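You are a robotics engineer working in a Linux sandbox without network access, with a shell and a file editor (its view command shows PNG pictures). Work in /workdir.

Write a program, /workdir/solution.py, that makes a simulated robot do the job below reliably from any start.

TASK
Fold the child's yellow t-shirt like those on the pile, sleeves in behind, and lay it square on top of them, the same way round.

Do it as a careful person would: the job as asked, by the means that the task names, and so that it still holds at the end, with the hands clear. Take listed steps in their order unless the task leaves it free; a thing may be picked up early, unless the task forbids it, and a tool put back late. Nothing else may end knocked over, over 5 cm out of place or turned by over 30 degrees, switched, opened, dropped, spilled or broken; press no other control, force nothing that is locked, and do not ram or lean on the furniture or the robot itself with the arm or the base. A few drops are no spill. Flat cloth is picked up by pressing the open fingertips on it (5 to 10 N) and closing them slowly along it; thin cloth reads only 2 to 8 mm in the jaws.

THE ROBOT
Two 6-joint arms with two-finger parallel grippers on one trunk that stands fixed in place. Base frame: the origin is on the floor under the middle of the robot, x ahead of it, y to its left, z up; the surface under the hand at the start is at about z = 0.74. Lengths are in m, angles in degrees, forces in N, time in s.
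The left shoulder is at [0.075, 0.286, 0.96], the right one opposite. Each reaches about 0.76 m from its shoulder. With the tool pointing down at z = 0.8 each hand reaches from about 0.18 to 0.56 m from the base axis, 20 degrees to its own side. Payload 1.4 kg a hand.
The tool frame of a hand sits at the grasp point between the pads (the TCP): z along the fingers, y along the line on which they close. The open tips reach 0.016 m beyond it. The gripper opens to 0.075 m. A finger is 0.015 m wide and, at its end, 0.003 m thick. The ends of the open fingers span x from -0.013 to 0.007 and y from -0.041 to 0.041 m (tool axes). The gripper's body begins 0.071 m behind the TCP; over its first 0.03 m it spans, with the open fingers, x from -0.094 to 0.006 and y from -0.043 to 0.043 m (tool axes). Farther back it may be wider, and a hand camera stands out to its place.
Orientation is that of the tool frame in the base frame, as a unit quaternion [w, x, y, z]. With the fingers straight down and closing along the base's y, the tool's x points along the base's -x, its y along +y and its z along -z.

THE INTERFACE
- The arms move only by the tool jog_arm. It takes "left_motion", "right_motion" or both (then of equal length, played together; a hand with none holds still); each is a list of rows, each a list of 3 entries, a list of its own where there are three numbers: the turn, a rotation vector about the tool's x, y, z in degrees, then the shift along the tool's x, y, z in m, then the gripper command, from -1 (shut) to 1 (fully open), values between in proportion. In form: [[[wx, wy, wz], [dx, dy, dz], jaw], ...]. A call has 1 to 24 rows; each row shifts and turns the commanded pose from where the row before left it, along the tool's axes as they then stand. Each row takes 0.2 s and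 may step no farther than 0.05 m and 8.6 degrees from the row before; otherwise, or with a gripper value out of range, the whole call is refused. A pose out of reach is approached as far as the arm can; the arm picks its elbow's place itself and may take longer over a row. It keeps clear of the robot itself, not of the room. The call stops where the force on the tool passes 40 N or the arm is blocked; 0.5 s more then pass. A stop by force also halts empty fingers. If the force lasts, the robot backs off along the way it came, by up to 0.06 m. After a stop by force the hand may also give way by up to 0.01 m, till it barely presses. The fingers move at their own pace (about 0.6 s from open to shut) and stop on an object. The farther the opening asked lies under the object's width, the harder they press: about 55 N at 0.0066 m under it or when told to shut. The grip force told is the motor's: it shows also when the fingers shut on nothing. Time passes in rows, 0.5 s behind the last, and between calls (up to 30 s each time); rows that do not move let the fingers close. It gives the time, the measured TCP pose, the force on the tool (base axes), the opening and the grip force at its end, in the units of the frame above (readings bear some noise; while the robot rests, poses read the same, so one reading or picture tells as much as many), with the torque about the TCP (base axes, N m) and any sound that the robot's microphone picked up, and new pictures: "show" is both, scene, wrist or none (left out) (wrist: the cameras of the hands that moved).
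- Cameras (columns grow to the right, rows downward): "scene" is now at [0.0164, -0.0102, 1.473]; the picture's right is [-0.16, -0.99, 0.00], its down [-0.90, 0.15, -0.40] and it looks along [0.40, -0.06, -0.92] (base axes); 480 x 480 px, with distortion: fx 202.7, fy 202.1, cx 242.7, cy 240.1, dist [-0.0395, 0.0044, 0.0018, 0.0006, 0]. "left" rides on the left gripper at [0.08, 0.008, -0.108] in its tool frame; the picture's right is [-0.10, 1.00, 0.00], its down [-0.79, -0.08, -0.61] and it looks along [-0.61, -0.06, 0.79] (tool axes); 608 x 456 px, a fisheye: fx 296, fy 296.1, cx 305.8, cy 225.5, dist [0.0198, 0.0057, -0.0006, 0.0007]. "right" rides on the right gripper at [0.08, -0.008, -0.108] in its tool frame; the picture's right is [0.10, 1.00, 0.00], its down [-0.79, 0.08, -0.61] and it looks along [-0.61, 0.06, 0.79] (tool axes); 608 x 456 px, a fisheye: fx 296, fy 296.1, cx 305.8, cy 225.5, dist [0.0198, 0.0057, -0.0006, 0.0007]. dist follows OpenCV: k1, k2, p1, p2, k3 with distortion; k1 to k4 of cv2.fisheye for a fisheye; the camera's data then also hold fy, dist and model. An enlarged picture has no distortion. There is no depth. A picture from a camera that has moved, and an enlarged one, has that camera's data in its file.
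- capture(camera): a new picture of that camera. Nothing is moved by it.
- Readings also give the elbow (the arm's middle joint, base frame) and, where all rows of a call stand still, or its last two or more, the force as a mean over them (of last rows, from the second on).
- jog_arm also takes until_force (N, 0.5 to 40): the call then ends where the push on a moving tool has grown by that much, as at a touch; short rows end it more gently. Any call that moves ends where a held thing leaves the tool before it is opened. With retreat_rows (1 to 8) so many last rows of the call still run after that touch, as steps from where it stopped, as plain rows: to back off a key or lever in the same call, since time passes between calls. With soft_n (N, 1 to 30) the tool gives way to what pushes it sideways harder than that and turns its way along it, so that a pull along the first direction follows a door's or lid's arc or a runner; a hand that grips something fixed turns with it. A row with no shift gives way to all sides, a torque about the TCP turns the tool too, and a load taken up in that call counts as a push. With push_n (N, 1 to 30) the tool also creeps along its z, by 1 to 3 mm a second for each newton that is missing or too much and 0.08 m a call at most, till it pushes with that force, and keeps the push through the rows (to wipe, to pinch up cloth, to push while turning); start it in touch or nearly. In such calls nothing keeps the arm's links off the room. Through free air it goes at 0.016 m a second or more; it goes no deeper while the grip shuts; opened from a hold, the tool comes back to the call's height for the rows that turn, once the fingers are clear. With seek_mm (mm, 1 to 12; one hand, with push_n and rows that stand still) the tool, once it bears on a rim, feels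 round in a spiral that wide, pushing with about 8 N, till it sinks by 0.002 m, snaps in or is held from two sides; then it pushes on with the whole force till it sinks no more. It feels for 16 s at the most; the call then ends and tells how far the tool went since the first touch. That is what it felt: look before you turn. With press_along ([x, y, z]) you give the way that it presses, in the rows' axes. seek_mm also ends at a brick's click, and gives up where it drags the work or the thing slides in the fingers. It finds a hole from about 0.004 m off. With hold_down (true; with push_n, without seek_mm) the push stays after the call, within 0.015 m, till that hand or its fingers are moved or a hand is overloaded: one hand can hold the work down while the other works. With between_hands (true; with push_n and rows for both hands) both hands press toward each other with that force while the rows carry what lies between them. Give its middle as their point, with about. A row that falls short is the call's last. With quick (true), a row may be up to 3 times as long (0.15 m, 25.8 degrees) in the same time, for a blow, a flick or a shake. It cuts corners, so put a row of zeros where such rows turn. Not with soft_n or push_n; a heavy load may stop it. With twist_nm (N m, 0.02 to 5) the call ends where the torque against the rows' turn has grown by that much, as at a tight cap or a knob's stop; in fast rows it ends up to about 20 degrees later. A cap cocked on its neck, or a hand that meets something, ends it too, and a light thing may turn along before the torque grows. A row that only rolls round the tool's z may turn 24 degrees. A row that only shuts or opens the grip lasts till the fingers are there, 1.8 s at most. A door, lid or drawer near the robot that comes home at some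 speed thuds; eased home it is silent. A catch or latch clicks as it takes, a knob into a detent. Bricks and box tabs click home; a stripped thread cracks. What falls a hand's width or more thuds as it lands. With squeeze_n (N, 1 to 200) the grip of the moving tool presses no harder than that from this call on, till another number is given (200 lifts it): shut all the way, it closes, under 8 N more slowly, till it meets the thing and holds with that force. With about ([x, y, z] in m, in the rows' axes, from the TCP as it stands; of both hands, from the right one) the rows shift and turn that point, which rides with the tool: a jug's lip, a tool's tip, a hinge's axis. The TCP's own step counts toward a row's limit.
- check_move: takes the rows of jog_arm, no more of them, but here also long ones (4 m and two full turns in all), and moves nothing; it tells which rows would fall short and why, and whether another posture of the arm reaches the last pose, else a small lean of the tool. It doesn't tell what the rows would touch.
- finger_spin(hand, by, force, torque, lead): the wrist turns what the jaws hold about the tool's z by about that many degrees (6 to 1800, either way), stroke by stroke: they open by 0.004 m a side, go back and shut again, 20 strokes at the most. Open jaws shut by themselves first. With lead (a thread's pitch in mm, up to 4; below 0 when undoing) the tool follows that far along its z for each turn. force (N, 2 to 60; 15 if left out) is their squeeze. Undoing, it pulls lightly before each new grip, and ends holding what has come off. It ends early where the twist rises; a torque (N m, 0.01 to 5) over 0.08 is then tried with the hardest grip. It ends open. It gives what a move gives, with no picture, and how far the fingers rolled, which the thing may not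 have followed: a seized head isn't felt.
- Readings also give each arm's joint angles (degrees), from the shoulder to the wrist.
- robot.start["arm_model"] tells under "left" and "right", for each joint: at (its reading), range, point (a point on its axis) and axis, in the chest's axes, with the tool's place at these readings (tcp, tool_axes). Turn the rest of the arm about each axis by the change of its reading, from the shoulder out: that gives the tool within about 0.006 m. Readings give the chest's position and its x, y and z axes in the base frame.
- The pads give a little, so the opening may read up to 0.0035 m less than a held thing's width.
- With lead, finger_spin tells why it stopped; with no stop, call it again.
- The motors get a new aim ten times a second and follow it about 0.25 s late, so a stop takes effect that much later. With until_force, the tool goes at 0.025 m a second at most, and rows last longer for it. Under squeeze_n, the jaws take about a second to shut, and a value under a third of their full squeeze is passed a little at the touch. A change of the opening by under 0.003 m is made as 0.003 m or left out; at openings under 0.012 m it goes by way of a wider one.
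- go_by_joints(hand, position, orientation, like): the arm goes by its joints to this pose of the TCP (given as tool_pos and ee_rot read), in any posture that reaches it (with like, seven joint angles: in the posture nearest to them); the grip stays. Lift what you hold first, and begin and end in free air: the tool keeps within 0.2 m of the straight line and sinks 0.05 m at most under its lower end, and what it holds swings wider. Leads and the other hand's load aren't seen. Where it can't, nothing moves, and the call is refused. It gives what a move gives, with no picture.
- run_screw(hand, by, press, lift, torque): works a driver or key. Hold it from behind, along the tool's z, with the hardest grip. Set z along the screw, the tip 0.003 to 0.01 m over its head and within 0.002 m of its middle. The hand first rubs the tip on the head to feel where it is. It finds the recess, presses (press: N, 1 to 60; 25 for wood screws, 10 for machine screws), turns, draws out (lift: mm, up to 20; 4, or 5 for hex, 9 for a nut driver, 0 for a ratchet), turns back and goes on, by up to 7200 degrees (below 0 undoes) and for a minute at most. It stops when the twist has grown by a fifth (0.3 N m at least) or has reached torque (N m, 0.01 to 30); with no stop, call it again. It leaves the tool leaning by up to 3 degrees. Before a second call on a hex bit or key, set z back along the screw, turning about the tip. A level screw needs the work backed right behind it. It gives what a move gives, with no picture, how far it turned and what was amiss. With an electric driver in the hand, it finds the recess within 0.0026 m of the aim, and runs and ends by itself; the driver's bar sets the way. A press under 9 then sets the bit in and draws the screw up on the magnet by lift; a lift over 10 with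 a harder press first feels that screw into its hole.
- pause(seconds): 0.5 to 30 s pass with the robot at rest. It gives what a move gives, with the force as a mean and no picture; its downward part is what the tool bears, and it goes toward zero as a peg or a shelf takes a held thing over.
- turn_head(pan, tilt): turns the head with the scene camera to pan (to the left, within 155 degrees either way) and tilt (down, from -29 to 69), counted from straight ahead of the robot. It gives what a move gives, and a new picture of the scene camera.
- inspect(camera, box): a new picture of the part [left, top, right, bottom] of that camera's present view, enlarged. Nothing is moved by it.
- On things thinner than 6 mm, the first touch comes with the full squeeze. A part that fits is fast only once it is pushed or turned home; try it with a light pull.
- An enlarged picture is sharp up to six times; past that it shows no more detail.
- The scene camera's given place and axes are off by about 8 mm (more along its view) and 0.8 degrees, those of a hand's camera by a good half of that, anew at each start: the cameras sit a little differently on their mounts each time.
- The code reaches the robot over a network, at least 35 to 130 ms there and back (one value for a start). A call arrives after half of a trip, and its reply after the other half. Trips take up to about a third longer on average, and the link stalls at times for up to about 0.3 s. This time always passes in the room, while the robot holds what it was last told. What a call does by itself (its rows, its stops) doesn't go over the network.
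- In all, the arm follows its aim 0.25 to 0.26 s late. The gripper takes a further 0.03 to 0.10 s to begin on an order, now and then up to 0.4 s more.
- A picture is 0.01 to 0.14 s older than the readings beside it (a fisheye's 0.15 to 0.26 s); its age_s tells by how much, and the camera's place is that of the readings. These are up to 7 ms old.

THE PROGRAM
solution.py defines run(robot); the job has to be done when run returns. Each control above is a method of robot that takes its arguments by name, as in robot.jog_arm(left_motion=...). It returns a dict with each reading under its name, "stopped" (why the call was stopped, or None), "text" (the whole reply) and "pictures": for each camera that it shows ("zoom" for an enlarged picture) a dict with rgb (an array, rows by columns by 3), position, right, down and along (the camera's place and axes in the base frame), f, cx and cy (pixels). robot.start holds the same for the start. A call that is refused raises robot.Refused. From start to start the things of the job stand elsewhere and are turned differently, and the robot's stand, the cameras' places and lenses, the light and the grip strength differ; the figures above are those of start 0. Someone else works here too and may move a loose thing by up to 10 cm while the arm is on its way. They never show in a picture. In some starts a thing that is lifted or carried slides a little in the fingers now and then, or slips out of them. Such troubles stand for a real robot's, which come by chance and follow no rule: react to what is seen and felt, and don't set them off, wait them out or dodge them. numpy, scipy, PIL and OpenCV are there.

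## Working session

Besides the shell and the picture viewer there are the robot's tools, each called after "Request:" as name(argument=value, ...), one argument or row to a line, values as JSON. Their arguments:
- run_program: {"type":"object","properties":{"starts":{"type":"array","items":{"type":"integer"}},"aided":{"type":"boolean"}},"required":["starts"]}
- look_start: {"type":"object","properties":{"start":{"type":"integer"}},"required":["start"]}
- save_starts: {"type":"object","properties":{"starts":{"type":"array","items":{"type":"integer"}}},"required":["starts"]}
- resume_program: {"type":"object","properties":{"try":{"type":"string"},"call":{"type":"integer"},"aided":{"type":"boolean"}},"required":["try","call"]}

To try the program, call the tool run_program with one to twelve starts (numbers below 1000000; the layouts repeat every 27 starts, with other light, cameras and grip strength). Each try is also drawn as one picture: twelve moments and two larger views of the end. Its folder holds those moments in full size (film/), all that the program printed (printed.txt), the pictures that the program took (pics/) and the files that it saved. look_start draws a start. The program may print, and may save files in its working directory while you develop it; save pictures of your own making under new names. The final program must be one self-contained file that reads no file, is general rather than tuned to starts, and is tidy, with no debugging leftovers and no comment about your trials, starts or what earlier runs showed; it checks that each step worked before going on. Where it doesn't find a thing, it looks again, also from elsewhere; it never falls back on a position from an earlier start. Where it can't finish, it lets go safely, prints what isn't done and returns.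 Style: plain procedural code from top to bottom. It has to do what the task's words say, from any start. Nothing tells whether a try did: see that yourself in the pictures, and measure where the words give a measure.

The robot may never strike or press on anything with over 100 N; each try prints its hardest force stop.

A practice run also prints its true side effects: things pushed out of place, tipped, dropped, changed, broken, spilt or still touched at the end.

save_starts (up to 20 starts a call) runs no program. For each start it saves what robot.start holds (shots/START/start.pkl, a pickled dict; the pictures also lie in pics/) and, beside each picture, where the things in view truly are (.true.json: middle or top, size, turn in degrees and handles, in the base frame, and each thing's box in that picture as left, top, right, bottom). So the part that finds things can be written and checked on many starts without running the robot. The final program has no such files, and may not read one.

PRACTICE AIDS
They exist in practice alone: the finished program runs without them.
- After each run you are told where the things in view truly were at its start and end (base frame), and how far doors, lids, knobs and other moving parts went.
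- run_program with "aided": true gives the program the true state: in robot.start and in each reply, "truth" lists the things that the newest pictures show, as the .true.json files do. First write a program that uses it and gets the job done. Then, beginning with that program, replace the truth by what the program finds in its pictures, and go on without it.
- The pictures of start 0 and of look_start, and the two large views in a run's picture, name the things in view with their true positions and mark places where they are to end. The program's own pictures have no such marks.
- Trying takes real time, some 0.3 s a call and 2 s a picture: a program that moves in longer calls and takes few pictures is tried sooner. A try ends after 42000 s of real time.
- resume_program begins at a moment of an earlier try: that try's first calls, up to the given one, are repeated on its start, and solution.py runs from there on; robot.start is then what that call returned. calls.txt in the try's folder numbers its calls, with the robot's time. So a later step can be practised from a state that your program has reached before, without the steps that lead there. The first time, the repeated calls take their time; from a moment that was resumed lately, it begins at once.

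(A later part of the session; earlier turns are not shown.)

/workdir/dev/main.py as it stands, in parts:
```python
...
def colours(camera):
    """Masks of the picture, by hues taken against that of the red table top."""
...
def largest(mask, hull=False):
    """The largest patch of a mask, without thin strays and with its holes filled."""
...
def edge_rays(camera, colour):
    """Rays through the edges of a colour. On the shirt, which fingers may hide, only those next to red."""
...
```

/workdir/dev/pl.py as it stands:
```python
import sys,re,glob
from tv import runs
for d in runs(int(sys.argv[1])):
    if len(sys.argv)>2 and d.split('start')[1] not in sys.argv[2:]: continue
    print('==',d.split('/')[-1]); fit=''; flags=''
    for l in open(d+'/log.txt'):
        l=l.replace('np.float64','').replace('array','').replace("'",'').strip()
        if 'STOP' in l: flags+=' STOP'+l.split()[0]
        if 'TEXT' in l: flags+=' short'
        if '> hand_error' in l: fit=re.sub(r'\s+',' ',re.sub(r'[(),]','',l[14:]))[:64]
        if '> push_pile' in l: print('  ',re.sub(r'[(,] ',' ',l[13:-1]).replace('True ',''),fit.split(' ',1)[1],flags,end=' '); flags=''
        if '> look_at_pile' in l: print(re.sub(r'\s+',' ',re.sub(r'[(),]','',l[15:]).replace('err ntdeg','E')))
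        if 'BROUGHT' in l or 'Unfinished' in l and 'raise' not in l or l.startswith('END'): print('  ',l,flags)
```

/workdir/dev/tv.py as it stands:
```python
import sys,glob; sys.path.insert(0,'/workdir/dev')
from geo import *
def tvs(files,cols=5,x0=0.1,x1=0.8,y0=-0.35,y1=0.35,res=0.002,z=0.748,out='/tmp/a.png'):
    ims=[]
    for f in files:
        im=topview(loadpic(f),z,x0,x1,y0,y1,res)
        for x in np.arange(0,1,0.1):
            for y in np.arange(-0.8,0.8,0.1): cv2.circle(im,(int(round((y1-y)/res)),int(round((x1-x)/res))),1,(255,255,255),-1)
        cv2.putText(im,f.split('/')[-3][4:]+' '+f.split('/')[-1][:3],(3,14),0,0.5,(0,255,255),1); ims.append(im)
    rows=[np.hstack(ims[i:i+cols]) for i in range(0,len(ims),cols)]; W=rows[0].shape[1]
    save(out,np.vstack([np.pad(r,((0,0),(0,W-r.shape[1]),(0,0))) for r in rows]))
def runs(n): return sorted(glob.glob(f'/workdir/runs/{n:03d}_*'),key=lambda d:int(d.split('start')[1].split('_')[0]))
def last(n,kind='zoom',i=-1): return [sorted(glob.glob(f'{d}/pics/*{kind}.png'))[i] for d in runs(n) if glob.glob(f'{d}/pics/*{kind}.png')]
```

```bash
cd /workdir && python3 - <<'E'
import re
def seg(d,k):
    L=open(d+'/log.txt').read().split('\n'); idx=[i for i,l in enumerate(L) if '> push_pile' in l]
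    i=idx[k]; j=i
    while 'hand_error' not in L[j] or '>' not in L[j]: j-=1
    print(d,k); print('\n'.join(l[:170] for l in L[j:i+1] if not l.startswith('#') or 'STOP' in l))
seg('runs/029_start21',7); seg('runs/029_start23',7); seg('runs/029_start23',8); seg('runs/029_start12',10)
E
python3 dev/pl.py 29 12 17 11 10| cut -c1-160
```

```text
runs/029_start21 7
   > hand_error ('right', 'ok', (array([13., -7., 14.]), array([ 6. ,  1.6, -0.9]), array([0.97, 0.81])))
     r p=[ 0.386 -0.347  0.76 ] e=[-8.  3.  6.] rot=[ 1.  2. -0.] F=[-0.5, 0.8, 0.4] w=75.0
     r p=[ 0.371 -0.338  0.767] e=[-2. -1. -4.] rot=[0. 0. 0.] F=[1.9, -1.0, -0.3] w=75.0
     r p=[ 0.3   -0.313  0.77 ] e=[-1.  6.  5.] rot=[1. 1. 0.] F=[1.6, -5.3, 12.8] w=75.0
     r p=[ 0.29  -0.303  0.769] e=[2. 9. 5.] rot=[ 3.  1. -3.] F=[4.8, -5.0, 17.1] w=75.0
     r p=[ 0.308 -0.33   0.865] e=[  6.  -5. -15.] rot=[-5. -4.  2.] F=[0.5, 0.1, -1.5] w=75.0
     l p=[0.149 0.601 1.   ] e=[-1.  1.  1.] rot=[-0. -0.  0.] F=[-0.5, -1.1, -0.4] w=39.8
     r p=[ 0.151 -0.605  1.002] e=[ 1. -5.  2.] rot=[-1.  1.  0.] F=[-0.3, 2.0, -0.4] w=75.0
   > push_pile (True, 'rFw(20,-0)@90/7/4.7')
runs/029_start23 7
   > hand_error ('right', 'ok', (array([-10.,  -5.,   0.]), array([ 3.2,  7.2, -0.3]), array([1.  , 0.81])))
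     r p=[ 0.448 -0.203  0.763] e=[-30.  -1.   9.] rot=[ 1.  4. -0.] F=[-2.2, -0.4, 1.0] w=74.5
     r p=[ 0.444 -0.195  0.766] e=[  8.   2. -13.] rot=[ 0. -2.  0.] F=[2.1, 0.0, -2.5] w=74.5
     r p=[ 0.337 -0.192  0.795] e=[-26.  -6.  26.] rot=[-2.  8.  1.] F=[1.9, -0.3, -1.5] w=74.5
     r p=[ 0.339 -0.174  0.784] e=[-10.   8.  16.] rot=[ 5.  3. -0.] F=[0.7, -9.1, 19.3] w=74.0
     r p=[ 0.367 -0.191  0.877] e=[ 13.   3. -17.] rot=[-3. -5. -1.] F=[0.3, -0.5, -0.1] w=74.5
     l p=[0.151 0.599 1.   ] e=[ 1. -1. -0.] rot=[-0.  0.  0.] F=[0.8, 0.6, -0.1] w=40.5
     r p=[ 0.152 -0.608  1.016] e=[ 2. -8. 16.] rot=[-4.  0.  0.] F=[-1.2, 1.8, -0.8] w=74.5
   > push_pile (True, 'rFw(20,-0)@90/7/6.0')
runs/029_start23 8
   > hand_error ('right', 'ok', (array([-7., -5.,  2.]), array([ 2.8,  7. , -0.4]), array([0.98, 0.88])))
     r p=[ 0.42  -0.206  0.77 ] e=[-41.  -1.  16.] rot=[-0.  7. -1.] F=[0.0, -0.4, 0.4] w=74.5
     r p=[ 0.405 -0.2    0.789] e=[-3. -3. -4.] rot=[-0.  1.  1.] F=[3.3, -0.4, 0.1] w=74.5
     r p=[ 0.353 -0.181  0.775] e=[-5.  1. -0.] rot=[0. 1. 1.] F=[1.1, -0.5, 2.1] w=74.5
     r p=[ 0.351 -0.174  0.775] e=[ 7.  2. -0.] rot=[ 1. -1. -1.] F=[2.4, -3.0, 4.9] w=74.5
     r p=[ 0.37  -0.191  0.881] e=[ 4.  4. -4.] rot=[-1. -1. -2.] F=[-0.6, -0.4, -0.7] w=74.5
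     l p=[0.151 0.6   1.   ] e=[1. 0. 0.] rot=[0. 0. 0.] F=[-0.2, -1.4, -1.0] w=40.5
     r p=[ 0.153 -0.606  1.007] e=[ 3. -6.  7.] rot=[-2.  1.  1.] F=[-0.9, 1.0, -1.6] w=74.5
   > push_pile (True, 'rFw(20,-0)@90/7/5.4')
runs/029_start12 10
   > hand_error ('right', 'ok', (array([-8., -2., 12.]), array([-0.7, -0.9,  1.5]), array([0.99, 0.76])))
     r p=[ 0.389 -0.082  0.758] e=[-3. -5.  4.] rot=[-1.  1.  1.] F=[-0.2, 0.2, 0.7] w=75.1
     r p=[ 0.39  -0.097  0.762] e=[-2.  1. -5.] rot=[-0. -0. -1.] F=[1.5, 2.3, -0.9] w=75.1
     r p=[ 0.451 -0.166  0.767] e=[10.  2.  4.] rot=[ 1. -2.  2.] F=[-3.1, -1.1, 1.6] w=75.1
     r p=[ 0.457 -0.26   0.766] e=[-6.  1.  3.] rot=[-0.  1.  0.] F=[-1.0, 1.5, 4.6] w=75.1
     r p=[ 0.433 -0.346  0.769] e=[-12.   9.   6.] rot=[ 3.  3. -1.] F=[6.0, 3.6, 9.1] w=75.1
     r p=[ 0.431 -0.357  0.769] e=[-9.  8.  6.] rot=[ 2.  2. -1.] F=[5.1, 6.4, 12.2] w=75.1
     r p=[ 0.462 -0.354  0.862] e=[  9. -10. -16.] rot=[-5. -5.  2.] F=[2.8, -0.7, 0.1] w=75.1
     l p=[0.15 0.6  1.  ] e=[-0.  0.  0.] rot=[ 0. -0.  0.] F=[0.6, 0.6, -0.3] w=39.7
     r p=[ 0.148 -0.599  0.999] e=[-2.  1. -1.] rot=[-1. -1. -1.] F=[-0.5, 1.4, -0.9] w=75.1
   > push_pile (True, 'rFw(20,-0)@180/5/18.8')
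== 029_start10
   rFw(5,-0)@270/-7/5.4 ok [-7. 3. 7.] [1.2 3.4 1.8] [1. 0.71]  [ 0.526 -0.361 -2.437] E [-11. -2.] -7.1
   rFw(-15,0)@90/-3/16.5 ok [-4. 12. 3.] [1.1 0.8 1.8] [0.98 0.49]  [ 0.48 -0.213 35.454] E [-5. 9.] 3.6
   rFw(-15,0)@90/-6/11.5 ok [-4. 5. 3.] [1.8 2.1 1.1] [1. 0.59]  [ 0.384 -0.161 89.432] E [-1. 5.] 6.3
   rFw(5,-0)@0/4/1.5 ok [4. 3. 6.] [ 2.2 -1.2 1.8] [0.97 0.83]  [ 0.387 -0.15 83.556] E [-4. -2.] -1.6
   rFw(5,-0)@90/-2/0.9 ok [-1. -1. 6.] [3.4 2.3 1.6] [1. 0.57]  [ 0.373 -0.149 87.13 ] E [4. 0.] 2.3
   rFw(5,-0)@0/4/0.7 ok [2. 3. 4.] [ 2.7 -2. 1.5] [0.97 0.67]  [ 0.375 -0.144 84.145] E [-2. -1.] -1.1
   BROUGHT [-0.005 -0.001 -0.855] 
[ 0.374 -0.144 84.133]
   rFw(20,-0)@180/-2/14.4 ok [-11. 3. -3.] [ 1.6 -0.9 0.7] [1. 0.52]  [ 0.398 -0.274 99.574] E [-9. 12.] -8.5
   rFw(20,-0)@180/5/6.0 ok [-15. 6. 2.] [ 2.1 -1.9 0.7] [1. 0.8]  [ 0.402 -0.325 86.247] E [-9. 3.] 6.6
   rFw(20,-0)@0/4/10.6 ok [ 0. -1. 4.] [ 2.4 -3.1 1.1] [0.97 0.79]  [ 0.44 -0.235 64.15 ] E [-5. -9.] 7.3
   lS(42,0)@270/7/4.7 ok [-7. 0. 1.] [-0.6 -0.6 1.6] [0.88 0.48]  STOP#117 [ 0.448 -0.245 59.081] E [-33. -10.] 17.9
   lS(42,0)@270/7/4.2 ok [-8. -0. 0.] [-0.5 -0.2 1.7] [0.88 0.48]  [ 0.464 -0.269 42.164] E [-13. -10.] 3.3
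   rFw(20,-0)@270/4/13.4 ok [-7. 5. 2.] [-0.7 2.3 0.6] [0.99 0.65]  short [ 0.504 -0.379 5.777] E [-12. -12.] 0.7
   rFw(20,-0)@90/7/6.7 ok [-4. 0. 2.] [ 3.2 -3. 2.2] [0.96 0.63]  [ 0.511 -0.321 -17.651] E [-9. 1.] 8.9
   rS(42,0)@0/2/1.9 ok [-13. 8. -6.] [-0.2 -0.8 1.9] [0.98 0.52]  STOP#160 [ 0.511 -0.321 -17.291] E [-18. -1.] 2.4
   rS(42,0)@0/2/1.9 ok [-14. 6. -6.] [-0.1 -0.7 2. ] [1. 0.55]  STOP#167 [ 0.511 -0.321 -17.716] E [-19. -0.] 2.7
   rS(42,0)@0/2/1.9 ok [-14. 7. -6.] [-0.4 -0.6 2.1] [1. 0.52]  STOP#174 [ 0.511 -0.321 -17.277] E [-18. -0.] 2.5
   rS(42,0)@0/2/1.9 ok [-14. 7. -6.] [-0.3 -0.6 2. ] [1. 0.49]  STOP#181 [ 0.511 -0.321 -17.297] E [-19. -1.] 3.1
   rS(42,0)@0/2/1.9 ok [-13. 7. -5.] [ 0.2 -0.7 1.8] [1. 0.5]  STOP#188 [ 0.511 -0.321 -17.711] E [-19. -0.] 2.7
   rS(42,0)@0/2/1.9 ok [-14. 7. -6.] [-0.1 -0.8 2. ] [1. 0.52]  STOP#195 [ 0.511 -0.321 -17.291] E [-18. -1.] 2.5
   rS(42,0)@0/2/1.9 ok [-13. 7. -6.] [-0.1 -0.7 1.9] [1. 0.53]  STOP#202 [ 0.511 -0.321 -17.454] E [-19. -0.] 3.0
   rS(42,0)@0/2/1.9 ok [-13. 7. -6.] [-0.5 -0.7 2.1] [0.98 0.52]  STOP#209 [ 0.511 -0.321 -17.675] E [-19. -0.] 1.9
   rS(42,0)@0/2/1.9 ok [-13. 6. -6.] [-0.1 -0.7 2. ] [1. 0.58]  STOP#216 [ 0.511 -0.321 -17.666] E [-19. -0.] 2.1
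   <run_path>.Unfinished: the pile doesnt come to its place 
   END 388.5 1496 
== 029_start11
   rFw(-15,0)@90/3/21.2 ok [ -5. -25. 4.] [ 1.2 0.7 -0.6] [1. 0.7]  short [ 0.424 -0.382 -30.9 ] E [8. 0.] -1.4
   rFw(-15,0)@90/-7/19.9 ok [ -5. -14. 9.] [ 0.2 1. -0.7] [1. 0.47]  [ 0.35 -0.212 58.861] E [10. -9.] -17.6
   rFw(5,-0)@0/-5/6.7 ok [ 1. -19. 0.] [1.6 1.2 0.1] [0.98 0.9 ]  [ 0.359 -0.154 77.229] E [-5. 11.] -7.6
   rFw(5,-0)@90/-7/0.7 ok [ 4. -11. 2.] [1.2 1.1 0.1] [1. 0.59]  [ 0.345 -0.152 81.701] E [7. 1.] 0.7
   BROUGHT [-0.014 -0.002 -3.299] 
[ 0.345 -0.152 81.965]
   rFw(20,-0)@180/-3/14.4 ok [-7. -2. -7.] [ 1.9 -0.4 -0.9] [1. 0.54]  [ 0.362 -0.288 106.732] E [-5. -0.] -7.2
   rFw(20,-0)@180/0/11.5 ok [-12. -3. -5.] [ 2.6 -0.9 -0.5] [1. 0.58]  [ 0.399 -0.396 109.982] E [-2. 4.] 3.2
   rFw(20,-0)@180/5/15.4 ok [-14. -3. -5.] [ 2.2 -2.1 -0.4] [1. 0.65]  [ 0.377 -0.541 63.712] E [-3. 3.] 13.8
   rFw(20,-0)@180/5/2.3 ok [-16. -2. -2.] [-1.9 -7.3 -0.8] [1. 1.06]  [ 0.369 -0.556 58.855] E [-6. 0.] 4.0
   rS(32,-17)@270/7/5.4 ok [-7. -4. 8.] [ 1.7 0.8 -0.5] [0.99 0.62]  [ 0.398 -0.595 27.549] E [-3. -8.] -2.5
   END 198.0 1109 
== 029_start12
   rFw(5,-0)@90/0/21.2 ok [ 9. 16. 0.] [2.1 4.6 1.8] [0.98 0.7 ]  [ 0.357 -0.312 -13.799] E [-13. 3.] 0.0
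   rFw(5,-0)@90/-4/11.5 ok [3. 9. 0.] [0.4 5.1 1.8] [1. 0.63]  [ 0.354 -0.205 21.603] E [-8. -1.] 2.1
   rFw(5,-0)@270/-3/5.4 ok [ 4. -7. 8.] [-3.7 2.8 1.5] [1. 0.67]  [ 0.374 -0.242 31.371] E [-12. 1.] -1.9
   rFw(5,-0)@90/-7/5.4 ok [-2. 5. 1.] [-0.3 3.3 2.5] [1. 0.8]  [ 0.339 -0.207 60.644] E [-4. 1.] 2.2
   rFw(5,-0)@0/-5/6.7 ok [-2. 2. -3.] [0.7 2.6 2. ] [0.97 0.73]  STOP#65 [ 0.34 -0.207 60.652] E [-65. 14.] -25.2
   rFw(5,-0)@0/-5/6.7 ok [-2. 2. -4.] [1. 2.2 2.3] [0.97 0.77]  STOP#72 [ 0.34 -0.207 60.652] E [-65. 14.] -25.2
   rFw(5,-0)@0/-5/6.7 ok [-2. 2. -4.] [0.8 2.3 2.3] [0.98 0.72]  [ 0.355 -0.147 77.23 ] E [-3. 4.] -8.6
   rFw(5,-0)@90/-7/0.5 ok [-1. -4. 4.] [-0.7 3.1 2.2] [1. 0.64]  [ 0.353 -0.145 78.652] E [-3. -1.] -1.1
   rFw(5,-0)@90/-4/0.5 ok [ 1. -3. 4.] [-0.9 3.7 1.8] [1. 0.58]  [ 0.348 -0.144 82.441] E [ 0. -0.] 2.4
   BROUGHT [-0.011  0.002 -2.559] 
[ 0.348 -0.144 82.477]
   rFw(20,-0)@180/-4/10.6 ok [-6. -6. 4.] [-2. -2.1 1.5] [1. 0.56]  [ 0.375 -0.237 101.578] E [-5. 18.] -9.5
   rFw(20,-0)@180/5/18.8 ok [-8. -2. 12.] [-0.7 -0.9 1.5] [0.99 0.76]  [ 0.31 -0.384 48.116] E [-12. -9.] 17.5
   rFw(20,-0)@90/7/2.7 ok [ 3. 6. -0.] [4.9 1.1 2.7] [0.97 0.85]  [ 0.291 -0.362 37.606] E [ 3. -0.] 3.1
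   rFw(20,-0)@90/7/0.5 ok [3. 6. 1.] [4.1 0.5 2.5] [0.98 0.82]  [ 0.287 -0.355 34.617] E [ 3. -1.] -0.5
   rFw(20,-0)@90/7/1.9 ok [2. 6. 1.] [3.9 0.1 2.6] [0.98 0.79]  [ 0.275 -0.334 24.343] E [5. 0.] -0.7
   rFw(20,-0)@270/6/3.2 ok [-1. 1. 3.] [-5.3 -0.3 1.5] [0.9 0.61]  [ 0.279 -0.355 4.348] E [-9. -4.] -6.3
   rFw(20,-0)@270/0/16.5 ok [-3. 4. 4.] [-4.8 0. 1.8] [0.97 0.73]  [ 0.287 -0.497 -0.243] E [-23. -3.] -4.6
   rFw(20,-0)@270/-2/3.2 ok [-2. 6. 7.] [-1. 4.2 1.4] [0.96 0.63]  [ 0.285 -0.513 -0.052] E [-16. -2.] -4.4
   rFw(20,-0)@270/7/2.3 ok [-0. 8. 2.] [-0.4 5.9 1.3] [0.99 0.8 ]  [ 0.285 -0.525 -14.878] E [-11. 0.] -3.3
   rFw(20,-0)@90/-1/2.3 ok [ 7. 13. -4.] [4.3 1.3 2.8] [0.96 0.89]  [ 0.293 -0.498 -14.409] E [ 5. -1.] -1.2
   END 357.9 1675 
== 029_start17
   rF(-15,-19)@90/-4/7.4 ok [11. 19. -2.] [ 1.4 -0.4 -0.3] [0.96 0.65]  short [ 0.505 -0.394 24.985] E [ 20. -11.] -4.5
   rFw(-15,0)@90/2/14.4 ok [14. 17. -2.] [ 1.8 -0.3 -0.9] [1. 0.71]  [ 0.471 -0.253 2.878] E [ 1. -3.] -1.5
   rFw(-15,0)@90/-7/16.5 ok [10. 14. -5.] [-0.1 -0.2 -1.4] [1. 0.55]  [ 0.358 -0.145 88.87 ] E [9. 1.] 3.4
   rFw(5,-0)@180/5/0.9 ok [-7. 15. -2.] [ 1.7 -4.1 -2. ] [1. 0.6]  [ 0.359 -0.15 87.01 ] E [-5. 2.] 1.6
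   BROUGHT [ 0.    -0.005  2.01 ] 
[ 0.359 -0.151 86.776]
   rFw(20,-0)@180/-4/8.1 ok [-3. 9. -5.] [ 4.2 -2.2 -1.5] [1. 0.61]  [ 0.371 -0.224 102.729] E [-7. 1.] -9.4
   rFw(20,-0)@180/5/6.0 ok [-6. 13. -1.] [ 4.1 -3.6 -1.5] [1. 0.64]  [ 0.376 -0.271 87.533] E [-12. 1.] 6.6
   rFw(20,-0)@0/4/8.1 ok [15. 9. -8.] [ 0.9 -0.9 -0.9] [0.98 0.84]  [ 0.402 -0.208 72.197] E [-11. -11.] 10.1
   rFw(20,-0)@0/5/2.3 ok [13. 8. -5.] [ 0.9 0.2 -0.7] [0.98 0.8 ]  [ 0.415 -0.199 67.069] E [-9. -9.] 3.1
   rFw(20,-0)@270/7/11.5 ok [ 1. 9. -2.] [ 1.4 0.2 -1.5] [0.98 0.63]  short [ 0.474 -0.279 22.153] E [-8. -8.] 12.6
   rFw(20,-0)@270/1/21.2 ok [ 5. 13. -2.] [ 2. 1.9 -1.9] [0.98 0.68]  [ 0.524 -0.468 10.343] E [-16. -1.] 3.3
   END 230.4 1252 
```

```bash
cd /workdir && cat > dev/seg.py <<'E'
import sys,glob
d=glob.glob(f'/workdir/runs/{int(sys.argv[1]):03d}_start{sys.argv[2]}')[0]
L=open(d+'/log.txt').read().split('\n'); idx=[i for i,l in enumerate(L) if '> push_pile' in l]
for k in map(int,sys.argv[3:]):
    i=idx[k]; j=i
    while '> hand_error' not in L[j]: j-=1
    print(k); print('\n'.join(l[:200] for l in L[j-2:i+1] if (not l.startswith('#') or 'STOP' in l) and ' l p=[0.1' not in l))
E
python3 dev/seg.py 29 12 4 6; python3 dev/seg.py 29 10 9 13; python3 dev/pl.py 29 18 19 24 | cut -c1-150 | awk '{k=$1; if(k!=p)print; p=k}'
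```

```text
4
     r p=[ 0.301 -0.34   0.87 ] F=[0.5, -0.4, 0.0]
   > hand_error ('right', 'ok', (array([-2.,  2., -3.]), array([0.7, 2.6, 2. ]), array([0.97, 0.73])))
#65 jog_arm push_pile<slide_pile<bring_pile t=118.4 real=943 STOP=stopped in row 5 (right hand): the force on the tool passed its limit at 40 N (the readings are from after the stop); the commanded po
     r p=[ 0.294 -0.354  0.764] e=[-9.  4. 10.] rot=[ 1.  2. -0.] F=[0.1, -0.9, 5.2] w=74.8
     r p=[ 0.298 -0.383  0.872] e=[ 6. -4. -2.] rot=[-1. -1. -1.] F=[-0.2, 1.0, -0.3] w=75.1
     r p=[ 0.15  -0.599  1.003] e=[-0.  1.  3.] rot=[-0.  1.  0.] F=[-1.4, 1.4, -0.9] w=75.1
   > push_pile (True, 'rFw(5,-0)@0/-5/6.7')
6
     r p=[ 0.3   -0.34   0.869] F=[0.4, -0.6, 0.1]
   > hand_error ('right', 'ok', (array([-2.,  2., -4.]), array([0.8, 2.3, 2.3]), array([0.98, 0.72])))
     r p=[ 0.296 -0.353  0.762] e=[-7.  5.  8.] rot=[ 2.  2. -0.] F=[-9.8, -5.2, 33.5] w=74.2
     r p=[ 0.311 -0.343  0.768] e=[ 6. -3. -7.] rot=[-1. -2.  0.] F=[0.0, 0.3, -0.6] w=75.1
     r p=[ 0.391 -0.282  0.768] e=[ 8. -4.  1.] rot=[-1. -1. -2.] F=[-1.1, 0.6, 2.0] w=75.1
     r p=[ 0.388 -0.27   0.766] e=[-2. -0. -1.] rot=[-0.  0. -0.] F=[-2.1, -0.6, 0.4] w=75.1
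     r p=[ 0.392 -0.296  0.874] e=[ 5. -1. -2.] rot=[ 0. -1.  0.] F=[0.1, 0.1, -0.4] w=75.1
     r p=[ 0.151 -0.603  1.004] e=[ 1. -3.  4.] rot=[-0.  1.  0.] F=[-0.1, 1.4, -1.6] w=75.1
   > push_pile (True, 'rFw(5,-0)@0/-5/6.7')
9
     r p=[ 0.147 -0.601  1.001] F=[-0.4, 0.6, -0.1]
   > hand_error ('left', 'ok', (array([-7.,  0.,  1.]), array([-0.6, -0.6,  1.6]), array([0.88, 0.48])))
     l p=[ 0.358 -0.105  0.752] e=[1. 7. 2.] rot=[ 2. -1.  1.] F=[-10.5, 6.4, 12.0] w=0.0
     l p=[ 0.377 -0.121  0.76 ] e=[ 4. -8.  1.] rot=[-3. -1. -0.] F=[1.2, 2.1, 1.1] w=0.0
#117 jog_arm push_pile<slide_pile<return_pile t=198.4 real=976 STOP=stopped in row 4 (left hand): the force on the tool passed its limit at 40 N (the readings are from after the stop); the commanded p
     l p=[ 0.413 -0.121  0.756] e=[-41.  11.  -1.] rot=[ 0.  0. 13.] F=[-0.3, -0.3, -0.8] w=0.0
     l p=[ 0.398 -0.103  0.863] e=[ 1. -1. -3.] rot=[-1. -0.  1.] F=[0.6, 0.8, -1.0] w=0.0
     r p=[ 0.149 -0.599  1.   ] e=[-1.  1. -0.] rot=[0. 0. 0.] F=[1.0, -1.8, -0.1] w=74.9
     r p=[ 0.149 -0.599  1.   ] e=[0. 0. 0.] rot=[0. 0. 0.] F=[0.9, -1.2, 0.7] w=74.9
   > push_pile (True, 'lS(42,0)@270/7/4.7')
13
     r p=[ 0.376 -0.263  0.865] F=[-0.4, -0.9, -0.6]
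   > hand_error ('right', 'ok', (array([-13.,   8.,  -6.]), array([-0.2, -0.8,  1.9]), array([0.98, 0.52])))
#160 jog_arm push_pile<slide_pile<return_pile t=272.9 real=1197 STOP=stopped in row 5 (right hand): the force on the tool passed its limit at 40 N (the readings are from after the stop); the commanded
     r p=[ 0.378 -0.276  0.756] e=[-6. -6.  7.] rot=[-2.  2. -0.] F=[0.3, -0.1, -1.4] w=0.0
     r p=[ 0.362 -0.264  0.865] e=[ 7.  4. -1.] rot=[ 2. -1.  0.] F=[0.0, -0.2, -0.8] w=0.0
     r p=[ 0.144 -0.603  1.014] e=[-6. -3. 14.] rot=[-3.  2. -1.] F=[-0.7, 2.0, -0.1] w=0.0
   > push_pile (True, 'rS(42,0)@0/2/1.9')
== 029_start18
   False rF(-15,-36)@90/-6/12.4 BAD [15. 1. -6.] [ 0.3 4.9 -3.3] [1. 0.5]  short [ 0.53 -0.545 -20.174] E [-106. 56.] -56.3
   rF(-15,-19)@90/-5/13.4 BAD [15. 1. -6.] [ 0.3 4.9 -3.3] [1. 0.5]  [ 0.506 -0.435 30.683] E [-10. 20.] 0.8
   False rFw(-15,0)@90/3/16.5 BAD [15. 1. -6.] [ 0.3 4.9 -3.3] [1. 0.5]  [ 0.506 -0.435 30.708] E [-154. -51.] 37.0
   rFw(-15,0)@90/3/16.5 BAD [15. 1. -6.] [ 0.3 4.9 -3.3] [1. 0.5]  [ 0.483 -0.299 -3.984] E [-21. -14.] 2.3
   rFw(-15,0)@90/-6/19.9 ok [ 2. -11. 11.] [-0.1 2.8 1.2] [0.96 0.54]  [ 0.369 -0.19 89.588] E [-5. 27.] 4.2
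   rFw(5,-0)@0/0/4.2 ok [ 5. -15. 9.] [2.2 0.8 2.1] [0.97 0.81]  [ 0.371 -0.156 90.852] E [-8. -2.] 1.3
   BROUGHT [ 0.012 -0.007  5.852] 
[ 0.37 -0.156 90.747]
   rFw(20,-0)@180/-6/4.7 ok [ -5. -20. -3.] [ 0.1 -0.2 0.7] [0.51 0.59]  [ 0.375 -0.203 99.697] E [-0. -4.] -10.6
   rFw(20,-0)@180/6/7.4 ok [ -7. -17. 3.] [ 0.3 -0.6 1.5] [0.61 0.84]  [ 0.369 -0.267 72.299] E [-9. -1.] 3.0
   rFw(20,-0)@0/4/5.4 ok [ 7. -17. 12.] [ 1.5 -1.7 1.9] [0.86 0.85]  [ 0.397 -0.229 57.886] E [ -6. -10.] 1.3
   rFw(20,-0)@270/3/17.6 ok [ -1. -21. 0.] [-1.5 2.3 1.6] [0.98 0.8 ]  short STOP#116 [ 0.397 -0.229 57.686] E [-162. -59.] 39.3
   <run_path>.Unfinished: the pile doesnt come to its place 
   END 434.9 1954 
== 029_start19
   rFw(-15,0)@90/1/10.6 ok [-12. -11. 10.] [0.9 1.8 2.7] [1. 0.52]  [ 0.5 -0.274 16.668] E [-2. -1.] 1.5
   rFw(-15,0)@90/-5/18.8 ok [-1. -9. 9.] [0. 4.4 2.3] [1. 0.61]  [ 0.363 -0.177 93.779] E [-3. 10.] 5.3
   rFw(5,-0)@0/4/3.2 ok [-8. -8. 10.] [ 0.9 -0.8 3.5] [0.99 0.71]  [ 0.37 -0.153 83.503] E [-8. -7.] -1.4
   rFw(5,-0)@90/-2/0.9 ok [ 6. -20. 12.] [0.8 4. 3.5] [1. 0.58]  [ 0.361 -0.152 84.755] E [ 0. -1.] -0.2
   BROUGHT [ 0.002 -0.002 -0.245] 
[ 0.361 -0.152 84.681]
   rFw(20,-0)@180/-5/7.4 ok [-2. -7. 8.] [-1.8 -3.8 2.6] [1. 0.58]  [ 0.366 -0.223 93.716] E [-3. -3.] -16.0
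   rFw(20,-0)@0/5/8.1 ok [ -4. -10. 11.] [ 1.2 -0.8 3.5] [0.98 0.87]  short [ 0.388 -0.161 78.28 ] E [-12. -13.] 12.2
   rFw(20,-0)@0/5/3.2 ok [-6. -8. 9.] [ 0.4 -1.5 3.3] [0.98 0.68]  short [ 0.397 -0.152 77.313] E [-19. -9.] 11.5
   rFw(20,-0)@0/5/2.3 ok [ -6. -10. 8.] [ 0.9 -1.8 3.6] [0.97 0.59]  short [ 0.4 -0.145 71.393] E [-15. -2.] 3.1
   rFw(20,-0)@270/7/8.9 ok [ 8. -4. 13.] [-3.6 0.1 2.3] [0.98 0.68]  short short short short [ 0.4 -0.144 71.284] E [-80. -35.] 47.7
   <run_path>.Unfinished: the pile doesnt come to its place 
   END 423.8 1565 
== 029_start24
   rFw(5,-0)@90/-1/18.8 ok [ 6. -30. 2.] [-0.7 -2.2 1.1] [0.95 0.74]  [ 0.474 -0.289 -8.464] E [-2. -5.] 1.1
   rFw(-15,0)@90/-6/19.9 ok [ 10. -18. 12.] [-0.2 -0.3 -0.5] [1. 0.6]  [ 0.36 -0.157 90.149] E [ 4. 10.] 6.5
   rFw(5,-0)@0/6/1.2 ok [ 6. -19. 9.] [ 0.4 -1.5 0.5] [1. 0.79]  [ 0.363 -0.151 82.447] E [-6. -3.] -2.7
   rFw(5,-0)@90/-7/0.5 ok [ 16. -16. 3.] [0.2 1.1 1.2] [1. 0.79]  [ 0.359 -0.15 86.157] E [-0. -1.] 1.1
   BROUGHT [0.    0.001 1.157] 
[ 0.359 -0.15 86.223]
   rFw(20,-0)@180/-5/6.7 ok [ 2. -7. 0.] [ 0.7 -4.5 0.1] [1. 0.66]  [ 0.365 -0.219 96.021] E [ 2. -5.] -13.9
   rFw(20,-0)@180/6/6.7 ok [ 8. -9. 6.] [ 0.3 -3.7 0.4] [0.99 0.87]  [ 0.357 -0.286 73.79 ] E [1. 2.] 5.4
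   rFw(20,-0)@0/3/6.0 ok [ 7. -27. 6.] [-0. -1.3 0.7] [0.98 1.02]  [ 0.382 -0.238 53.324] E [-5. -5.] -6.3
   rFw(20,-0)@270/5/17.6 ok [10. -5. 4.] [-2.6 -1.3 -0. ] [0.97 0.65]  short short short short [ 0.383 -0.238 53.56 ] E [-138. -92.] 68.0
   <run_path>.Unfinished: the pile doesnt come to its place 
   END 409.2 1464 
```

```bash
cd /workdir && grep -n -B3 "BAD" runs/029_start18/log.txt | grep capture | head; ls runs/029_start18/pics | head -30; grep -A3 "pinch<" runs/025_start0/log.txt | head -40 | cut -c1-170; cat dev/mont.py
```

```text
54-#25 capture hand_error<push_pile<slide_pile t=None real=1019
68-#30 capture hand_error<push_pile<slide_pile t=None real=1043
94-#41 capture hand_error<push_pile<slide_pile t=None real=1093
108-#46 capture hand_error<push_pile<slide_pile t=None real=1112
000_left.json
000_left.png
000_right.json
000_right.png
000_scene.json
000_scene.png
001_scene.json
001_scene.png
003_zoom.json
003_zoom.png
008_left.json
008_left.png
026_zoom.json
026_zoom.png
027_zoom.json
027_zoom.png
031_right.json
031_right.png
034_zoom.json
034_zoom.png
038_right.json
038_right.png
048_zoom.json
048_zoom.png
051_right.json
051_right.png
054_zoom.json
054_zoom.png
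057_right.json
057_right.png
#8 jog_arm pinch<take<take_fold_line t=14.5 real=44
     r p=[0.193 0.025 0.771] e=[-2. -1.  4.] F=[0.1, -0.1, 0.9] w=49.9
#9 jog_arm pinch<take<take_fold_line t=17.9 real=214
     r p=[0.192 0.025 0.76 ] e=[ -1.  -0. -11.] F=[1.1, -0.9, 10.9] w=3.0
#10 jog_arm take_fold_line<fold_sleeves t=19.5 real=319
     r p=[0.206 0.005 0.788] e=[ -2.  -5. -12.] F=[1.0, 0.4, -1.3] w=3.0
--
#14 jog_arm pinch<take<take_fold_line t=26.4 real=698
     l p=[0.534 0.049 0.762] e=[-2.  3. -1.] F=[0.1, 0.3, 0.2] w=49.9
#15 jog_arm pinch<take<take_fold_line t=30.0 real=863
     l p=[0.548 0.044 0.756] e=[15. -5. -6.] F=[-3.9, 1.6, 9.9] w=3.5
#16 jog_arm carry_cloth<fold_sleeves t=35.4 real=1205
     l p=[0.349 0.414 1.116] e=[8. 2. 0.] F=[0.7, 1.0, -0.4] w=3.5
--
#63 jog_arm pinch<take<fold_onto_pile t=127.3 real=2200
     l p=[0.469 0.287 0.766] e=[-4. -3.  2.] F=[-0.9, -0.3, 1.4] w=50.4
     r p=[0.304 0.237 0.766] e=[-2.  1.  2.] F=[0.0, -1.0, 2.1] w=50.4
#64 jog_arm pinch<take<fold_onto_pile t=130.3 real=2261
     l p=[0.459 0.285 0.757] e=[-11.  -2.  -9.] F=[-0.4, 1.1, 10.5] w=4.4
     r p=[0.311 0.251 0.755] e=[  7.  14. -11.] F=[1.2, -3.5, 8.8] w=3.2
#65 jog_arm carry_cloth<fold_onto_pile t=133.7 real=2339
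import sys,cv2,numpy as np
def mont(files,out,cols=3,h=380):
    ims=[]
    for f in files:
        im=cv2.imread(f); im=cv2.resize(im,(int(im.shape[1]*h/im.shape[0]),h),interpolation=cv2.INTER_AREA)
        cv2.putText(im,f.split('/')[-1],(3,14),0,0.5,(255,255,0),1); ims.append(im)
    rows=[np.hstack(ims[i:i+cols]) for i in range(0,len(ims),cols)]
    W=max(r.shape[1] for r in rows)
    cv2.imwrite(out,np.vstack([np.pad(r,((0,0),(0,W-r.shape[1]),(0,0))) for r in rows]))
if __name__=='__main__':
    mont(sys.argv[3:],'/tmp/a.png',int(sys.argv[1]),int(sys.argv[2]))
```

```bash
cd /workdir && sed -n 305,345p dev/main.py; python3 - <<'E'
import sys; sys.path.insert(0,'dev')
import main as M, numpy as np, cv2, json
ims=[]
for f in ['031_right','038_right','051_right','057_right']:
    p='runs/029_start18/pics/'+f; c=json.load(open(p+'.json')); c['rgb']=cv2.imread(p+'.png')[...,::-1].copy()
    m=M.colours(c); im=c['rgb'][...,::-1].copy(); im2=im.copy(); im2[m['teal']]=(255,255,0); im2[m['red']]=(0,0,255)
    ims.append(np.vstack([im,im2])); print(len(M.edge_rays(c,'teal')))
cv2.imwrite('/tmp/a.png',cv2.resize(np.hstack(ims),None,fx=0.6,fy=0.6))
E
```

```text
    inside, outside = (cv2.distanceTransform(m.astype(np.uint8), cv2.DIST_L2, 0) for m in (mask, ~mask))
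    return np.where(mask, 0.5 - inside, outside - 0.5) * CELL


def distance_at(field, xy):
    return map_coordinates(field, np.moveaxis((xy - CORNER) / CELL, -1, 0), order=1, mode="nearest")


def edge_rays(camera, colour):
    """Rays through the edges of a colour. On the shirt, which fingers may hide, only those next to red."""
    masks = colours(camera)
    cloth = cv2.morphologyEx(masks[colour].astype(np.uint8), cv2.MORPH_OPEN, np.ones((5, 5)))
    rim = cloth > cv2.erode(cloth, np.ones((3, 3)))
    if colour == "yellow":
        rim &= cv2.dilate(masks["red"].astype(np.uint8), np.ones((7, 7))) > 0
    pixels = np.argwhere(rim)[:, ::-1]
    if len(pixels) < 100:
        return np.zeros((0, 3))
    rays = rays_of(camera, pixels[::1 + len(pixels) // 700])
    return rays[rays[:, 2] < -0.25]


def pattern_mask(hem, heading):
    outline = hem + np.vstack([PATTERN, PATTERN[-2::-1] * [1, -1]]) @ np.array(axes(heading))
    cells = np.round((outline - CORNER)[:, ::-1] / CELL * 16).astype(np.int32)
    return cv2.fillPoly(np.zeros(GRID.shape[:2], np.uint8), [cells], 1, shift=4) > 0


def find_shirt(camera):
    """The open shirt, by fitting its pattern to the outline in the picture."""
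    masks = colours(camera)
    patch = largest(from_above(camera, masks["yellow"], TABLE))
    if patch.sum() * CELL**2 < 0.1:
        return None
    points = meet(np.array(camera["position"]), edge_rays(camera, "yellow"), TABLE)
    points = points[np.abs(distance_at(distances(patch), points)) < 0.008]
    anchor = np.array([0.3, 0.0])
    field = distances(pattern_mask(anchor, 0))

    def misfit(place):
        return distance_at(field, anchor + (points - place[:2]) @ np.array(axes(place[2])).T)
273
334
241
298
```

View /tmp/a.png

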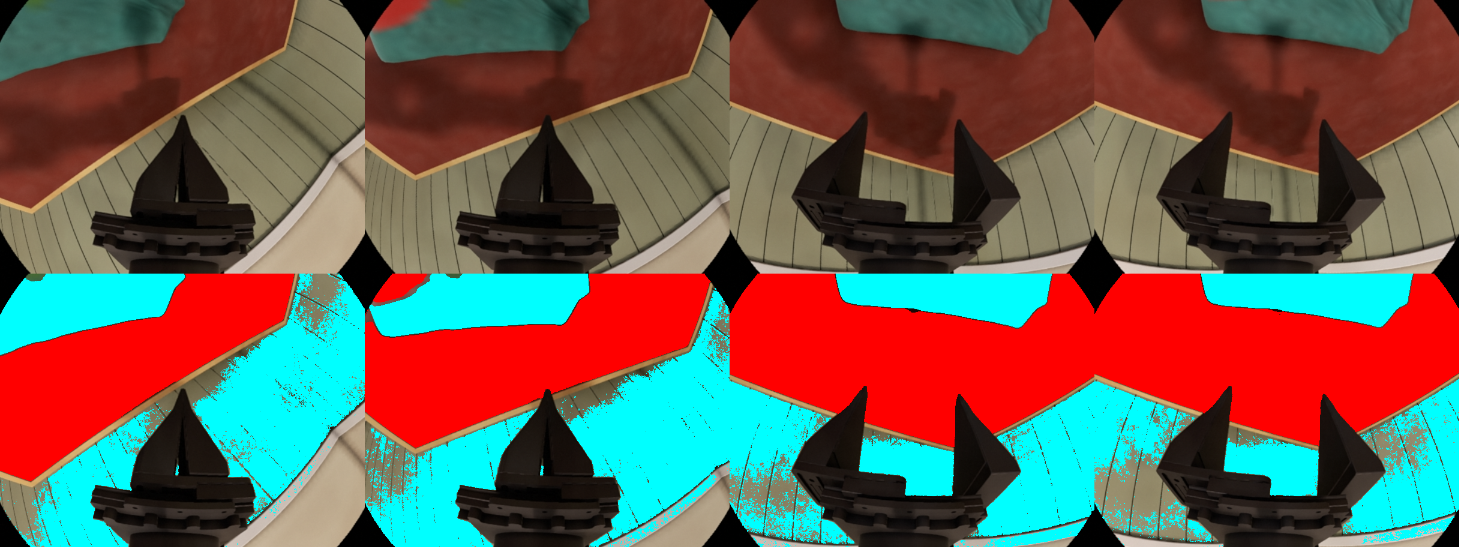

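```bash
cd /workdir && python3 - <<'E'
import sys; sys.path.insert(0,'dev')
import main as M, numpy as np, cv2, json, glob
for d in sorted(glob.glob('runs/029_*')):
    out=[]
    for kind in ('right','zoom'):
        hs=[]
        for p in sorted(glob.glob(d+f'/pics/*_{kind}.png'))[2:9]:
            rgb=cv2.imread(p)[...,::-1].copy()
            level=np.log(cv2.GaussianBlur(rgb,(0,0),0.8)+4.0); g,b=level[...,1]-level[...,0],level[...,2]-level[...,1]
            lit=level.max(-1)>np.log(35); t=lit&(g>-1)&(g<-0.48)&(b>-0.36); g0=np.median(g[t]); g=g-g0; b=b-np.median(b[t])
            m=lit&(g>0.78)&(b>-0.05); n,lab=cv2.connectedComponents(cv2.erode((m&(g>1.0)).astype(np.uint8),np.ones((3,3))))
            if n<2: continue
            P=M.largest(lab==1+np.bincount(lab.ravel())[1:].argmax(),hull=True); 
            near=cv2.dilate(P.astype(np.uint8),np.ones((21,21)))>0
            hs.append([g0,*np.percentile(g[P&m],[2,50]),np.percentile(g[~near&lit&(b>-0.05)],99.5) ])
        hs=np.array(hs); out.append(f"{kind} g0 {hs[:,0].mean():.2f} teal lo {hs[:,1].min():.2f} med {hs[:,2].min():.2f} other {hs[:,3].max():.2f}")
    print(d[-7:],*out,sep=' | ')
E
```

```text
_start0 | right g0 -0.78 teal lo 0.92 med 1.23 other 1.28 | zoom g0 -0.81 teal lo 0.96 med 1.21 other 0.81
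start10 | right g0 -0.68 teal lo 0.91 med 1.22 other 0.75 | zoom g0 -0.73 teal lo 0.93 med 1.19 other 0.73
start11 | right g0 -0.77 teal lo 0.91 med 1.20 other 1.22 | zoom g0 -0.75 teal lo 0.95 med 1.19 other 1.05
start12 | right g0 -0.74 teal lo 0.93 med 1.16 other 1.22 | zoom g0 -0.68 teal lo 0.90 med 1.16 other 0.73
start17 | right g0 -0.74 teal lo 0.95 med 1.25 other 0.75 | zoom g0 -0.74 teal lo 0.94 med 1.19 other 1.04
start18 | right g0 -0.82 teal lo 0.94 med 1.29 other 1.34 | zoom g0 -0.86 teal lo 0.98 med 1.15 other 1.22
start19 | right g0 -0.71 teal lo 0.89 med 1.27 other 0.76 | zoom g0 -0.71 teal lo 0.92 med 1.23 other 0.76
start21 | right g0 -0.67 teal lo 0.88 med 1.10 other 0.88 | zoom g0 -0.65 teal lo 0.92 med 1.16 other 0.97
start23 | right g0 -0.74 teal lo 0.90 med 1.22 other 0.74 | zoom g0 -0.73 teal lo 0.92 med 1.26 other 0.76
start24 | right g0 -0.72 teal lo 0.89 med 1.22 other 1.23 | zoom g0 -0.76 teal lo 0.91 med 1.18 other 1.06
```

```bash
cd /workdir && cat dev/x2.py | head -30; python3 - <<'E'
import pickle
d=pickle.load(open('/workdir/runs/028_start0/probe.pkl','rb')); print(type(d),len(d)); print(d[:3] if isinstance(d,list) else list(d.items())[:3])
E
ls runs/029_start21/pics | head -9; cat dev/dry2.py
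```

```text
import re, pickle
def run(robot):
    now.update(robot.start); out = []
    ways = [w for w in pushers((25, 0, -15)) if w[1] == 'right']
    for wi, (_, hand, turn, opening) in enumerate(ways):
        for psi in range(0, 360, 30):
            R = swung(psi) @ turn
            y = next((y for y in (-0.25, -0.1, -0.4, 0.0) if all(in_reach(hand, np.array([x, y, 0.75]) - R @ TIP, R) for x in (0.34, 0.30))), None)
            if y is None: continue
            for z in (0.75, 0.80):
                p0, R0 = pose(hand); rows = []
                keys = [(np.array([0.4, y, 0.9]), aim(bearing([0.34, y + 0.3])))] + [(np.array([x, y, z]) - R @ TIP, R) for x in np.arange(0.36, 0.165, -0.01)]
                for p, Q in keys:
                    rows.append(row(opening, Rotation.from_matrix(R0.T @ Q).as_rotvec(degrees=True), R0.T @ (p - p0))); p0, R0 = p, Q
                t = robot.check_move(right_motion=rows)['text']
                m = re.search(r"row (\d+): ([^;]*)", t)
                out.append((wi, psi, y, z, R, opening, m and round(0.36 - 0.01 * (int(m.group(1)) - 2), 3), m and m.group(2)))
    pickle.dump(out, open('probe.pkl', 'wb')); print(len(out), t[:300])
<class 'list'> 370
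[(0, 30, -0.4, 0.75, array([[ 7.84885567e-01,  5.00000000e-01,  3.65998151e-01],
       [ 4.53153894e-01, -8.66025404e-01,  2.11309131e-01],
       [ 4.22618262e-01, -6.16297582e-33, -9.06307787e-01]]), 0.075, 0.28, "the arm would meet the robot's body"), (0, 30, -0.4, 0.8, array([[ 7.84885567e-01,  5.00000000e-01,  3.65998151e-01],
       [ 4.53153894e-01, -8.66025404e-01,  2.11309131e-01],
       [ 4.22618262e-01, -6.16297582e-33, -9.06307787e-01]]), 0.075, 0.29, "the arm would meet the robot's body"), (0, 60, -0.25, 0.75, array([[ 4.53153894e-01,  8.66025404e-01,  2.11309131e-01],
       [ 7.84885567e-01, -5.00000000e-01,  3.65998151e-01],
       [ 4.22618262e-01, -6.16297582e-33, -9.06307787e-01]]), 0.075, 0.26, "the arm would meet the robot's body")]
000_left.json
000_left.png
000_right.json
000_right.png
000_scene.json
000_scene.png
001_scene.json
001_scene.png
003_zoom.json
# dry run of dev/main.py with ideal perception; optional probe output
import sys,pickle,json,os,traceback,numpy as np
sys.path.insert(0,'/workdir/dev')
from scipy.spatial.transform import Rotation as Rot
from geo import truthof,trueframe
from ik import ik
import main as M
np.set_printoptions(precision=3,suppress=True,linewidth=170)
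def homeof(n):
    for k in range(n%27,330,27):
        if os.path.exists(f'/workdir/shots/{k}'):
            t=truthof(k).get('folded teal t-shirt')
            if t: return np.array(t['centre'][:2]),t['yaw']+90
    return {0:(np.array([0.41,-0.52]),10),26:(np.array([0.55,-0.45]),0)}.get(n,(np.array([0.45,-0.55]),0))
CALLS=[]; RNG=np.random.default_rng(len(sys.argv))
class Fake:
    class Refused(Exception): pass
    def __init__(s,n):
        s.start=pickle.load(open(f'/workdir/shots/{n}/start.pkl','rb')); s.r=dict(s.start,text=''); s.n=0; s.num=n; s.bad=[]
    def jog_arm(s,**k):
        r=dict(s.r); s.n+=1; rows=[]
        f=sys._getframe(1); names=[]
        while f: names.append(f.f_code.co_name); f=f.f_back
        tag='/'.join([a for a in names if a not in('jog','try_move','move','carry_cloth','<module>','run','dry')][:2])
        n=len(k.get('left_motion') or k['right_motion']); assert 1<=n<=24
        for i in range(n):
            for h in ['left','right']:
                if h+'_motion' not in k: continue
                q=r[h+'_ee_rot']; R=Rot.from_quat([q[1],q[2],q[3],q[0]]); p=np.array(r[h+'_tool_pos'])
                w,d,j=k[h+'_motion'][i]
                assert np.linalg.norm(w)<8.6 and np.linalg.norm(d)<0.05 and -1<=j<=1,(w,d,j)
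                p=p+R.apply(d); R=R*Rot.from_rotvec(w,degrees=True)
                a,dd=ik(h,p,R.as_matrix())
                if dd>0.5155 or abs(a[3])>88 or abs(a[5])>118 or a[2]>175 or not 2<a[4]<178: s.bad.append(f'{s.n} {tag} {h} {p.round(3)} {a.round(0)} {dd:.3f}')
                q=R.as_quat(); r[h+'_ee_rot']=[q[3],*q[:3]]; r[h+'_tool_pos']=p.tolist(); r[h+'_grip_width']=max(0.0035,(j+1)*0.0375)
            if i%4==3 or i==n-1: rows.append([np.round(r[h+x],4).tolist() for h in('left','right') for x in('_tool_pos','_ee_rot')])
        CALLS.append((s.num,tag,rows))
        r['time_s']+=n*0.2+0.6; s.r=r; return r
    def turn_head(s,**k): return s.r
    def pause(s,**k): return s.r
push=M.push_pile
def dry(n,verbose=False):
    f=Fake(n); c,u,v=trueframe(truthof(n)['yellow t-shirt']); mid,hd=homeof(n); P={'place':np.r_[mid,hd],'length':0.229,'width':0.189}; ops=[]
    hem=np.array([max(M.T['lane'],c[0]+0.075),0.035]); a,b=M.axes(M.LANE); d=M.GRID-hem
    pts=hem+np.stack(np.mgrid[0:0.43:0.004,-0.095:0.096:0.005],-1).reshape(-1,2)@np.array([a,b])
    strip=(d@a>0)&(d@a<0.43)&(abs(d@b)<0.095); table=(M.GRID[...,0]>c[0]-0.03)&(M.GRID[...,1]>mid[1]-0.2); st=[]
    M.look=lambda *a:None; M.find_table=lambda _:M.distances(table)
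    def search(robot,finder,name,*near):
        if finder is M.find_shirt: return {'hem':c,'heading':M.bearing(u)}
        if finder is M.find_strip: return {'hem':hem,'heading':M.LANE,'length':0.43,'widths':np.full(9,0.19),'points':pts,'edges':M.distances(strip)}
        if finder is M.find_loaded_pile: st.append(1)
        return dict(P,place=P['place'].copy())
    def pp(robot,size,pile,way,face,offset,length,likely):
        push(robot,size,pile,way,face,offset,length,likely); P['place']=np.array(M.slid(P['place'],face,offset,length)); ops.append(f"{way[1][0]}{P['place'].round(2)}"); return True
    M.search=search; M.push_pile=pp; M.hand_error=lambda *a:(RNG.uniform(-1,1,2)*0.02*('-e' in sys.argv),Rot.from_rotvec(RNG.uniform(-1,1,3)*0.06*('-e' in sys.argv)).as_matrix())
    try: M.run(f); e=''
    except M.Unfinished as x: e='UNFINISHED '+str(x)
    print(n,mid.round(2),round(hd),'t',round(f.r['time_s']),'bad',len(f.bad),e,' '.join(ops) if verbose else len(ops))
    seen=set()
    for b in f.bad:
        k=b.split()[0]
        if k not in seen: seen.add(k); print('     ',b)
if __name__=='__main__':
    args=[a for a in sys.argv[1:] if a[0]!='-']
    for n in map(int,args) if args else range(27): dry(n,'-v' in sys.argv)
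    if '-p' in sys.argv:
        CALLS=[c for c in CALLS if '-s' not in sys.argv or any(a in c[1] for a in('take','sleeves'))]
        open('/workdir/solution.py','w').write(open('/workdir/dev/lib0.py').read()+f"\nCALLS={CALLS}\n"+'''
def run(robot):
    init(robot); bad=0
    def P(p,q): return (p,Rot.from_quat([q[1],q[2],q[3],q[0]]).as_matrix())
    for i,(n,tag,rows) in enumerate(CALLS):
        if i and CALLS[i-1][0]==n: rows=CALLS[i-1][2][-1:]+rows
        r0=rows[0]; rows=[[[0.3,0.45,1.0],[0,0,1,0],[0.3,-0.3,1.0],[0,0,1,0]],[[0.3,0.45,1.0],[0,0,1,0],r0[2],r0[3]]]+rows
        ks=[dict(left=P(r[0],r[1]),right=P(r[2],r[3])) for r in rows]
        try: t=check(robot,*ks)['text']
        except Exception as e: t='short ERR '+str(e)
        if 'short' in t: bad+=1; note(n,i,tag,len(ks),t[:330],'\\n     ',[(r[0],r[2]) for r in rows])
    note('bad',bad,'of',len(CALLS))
''')
```

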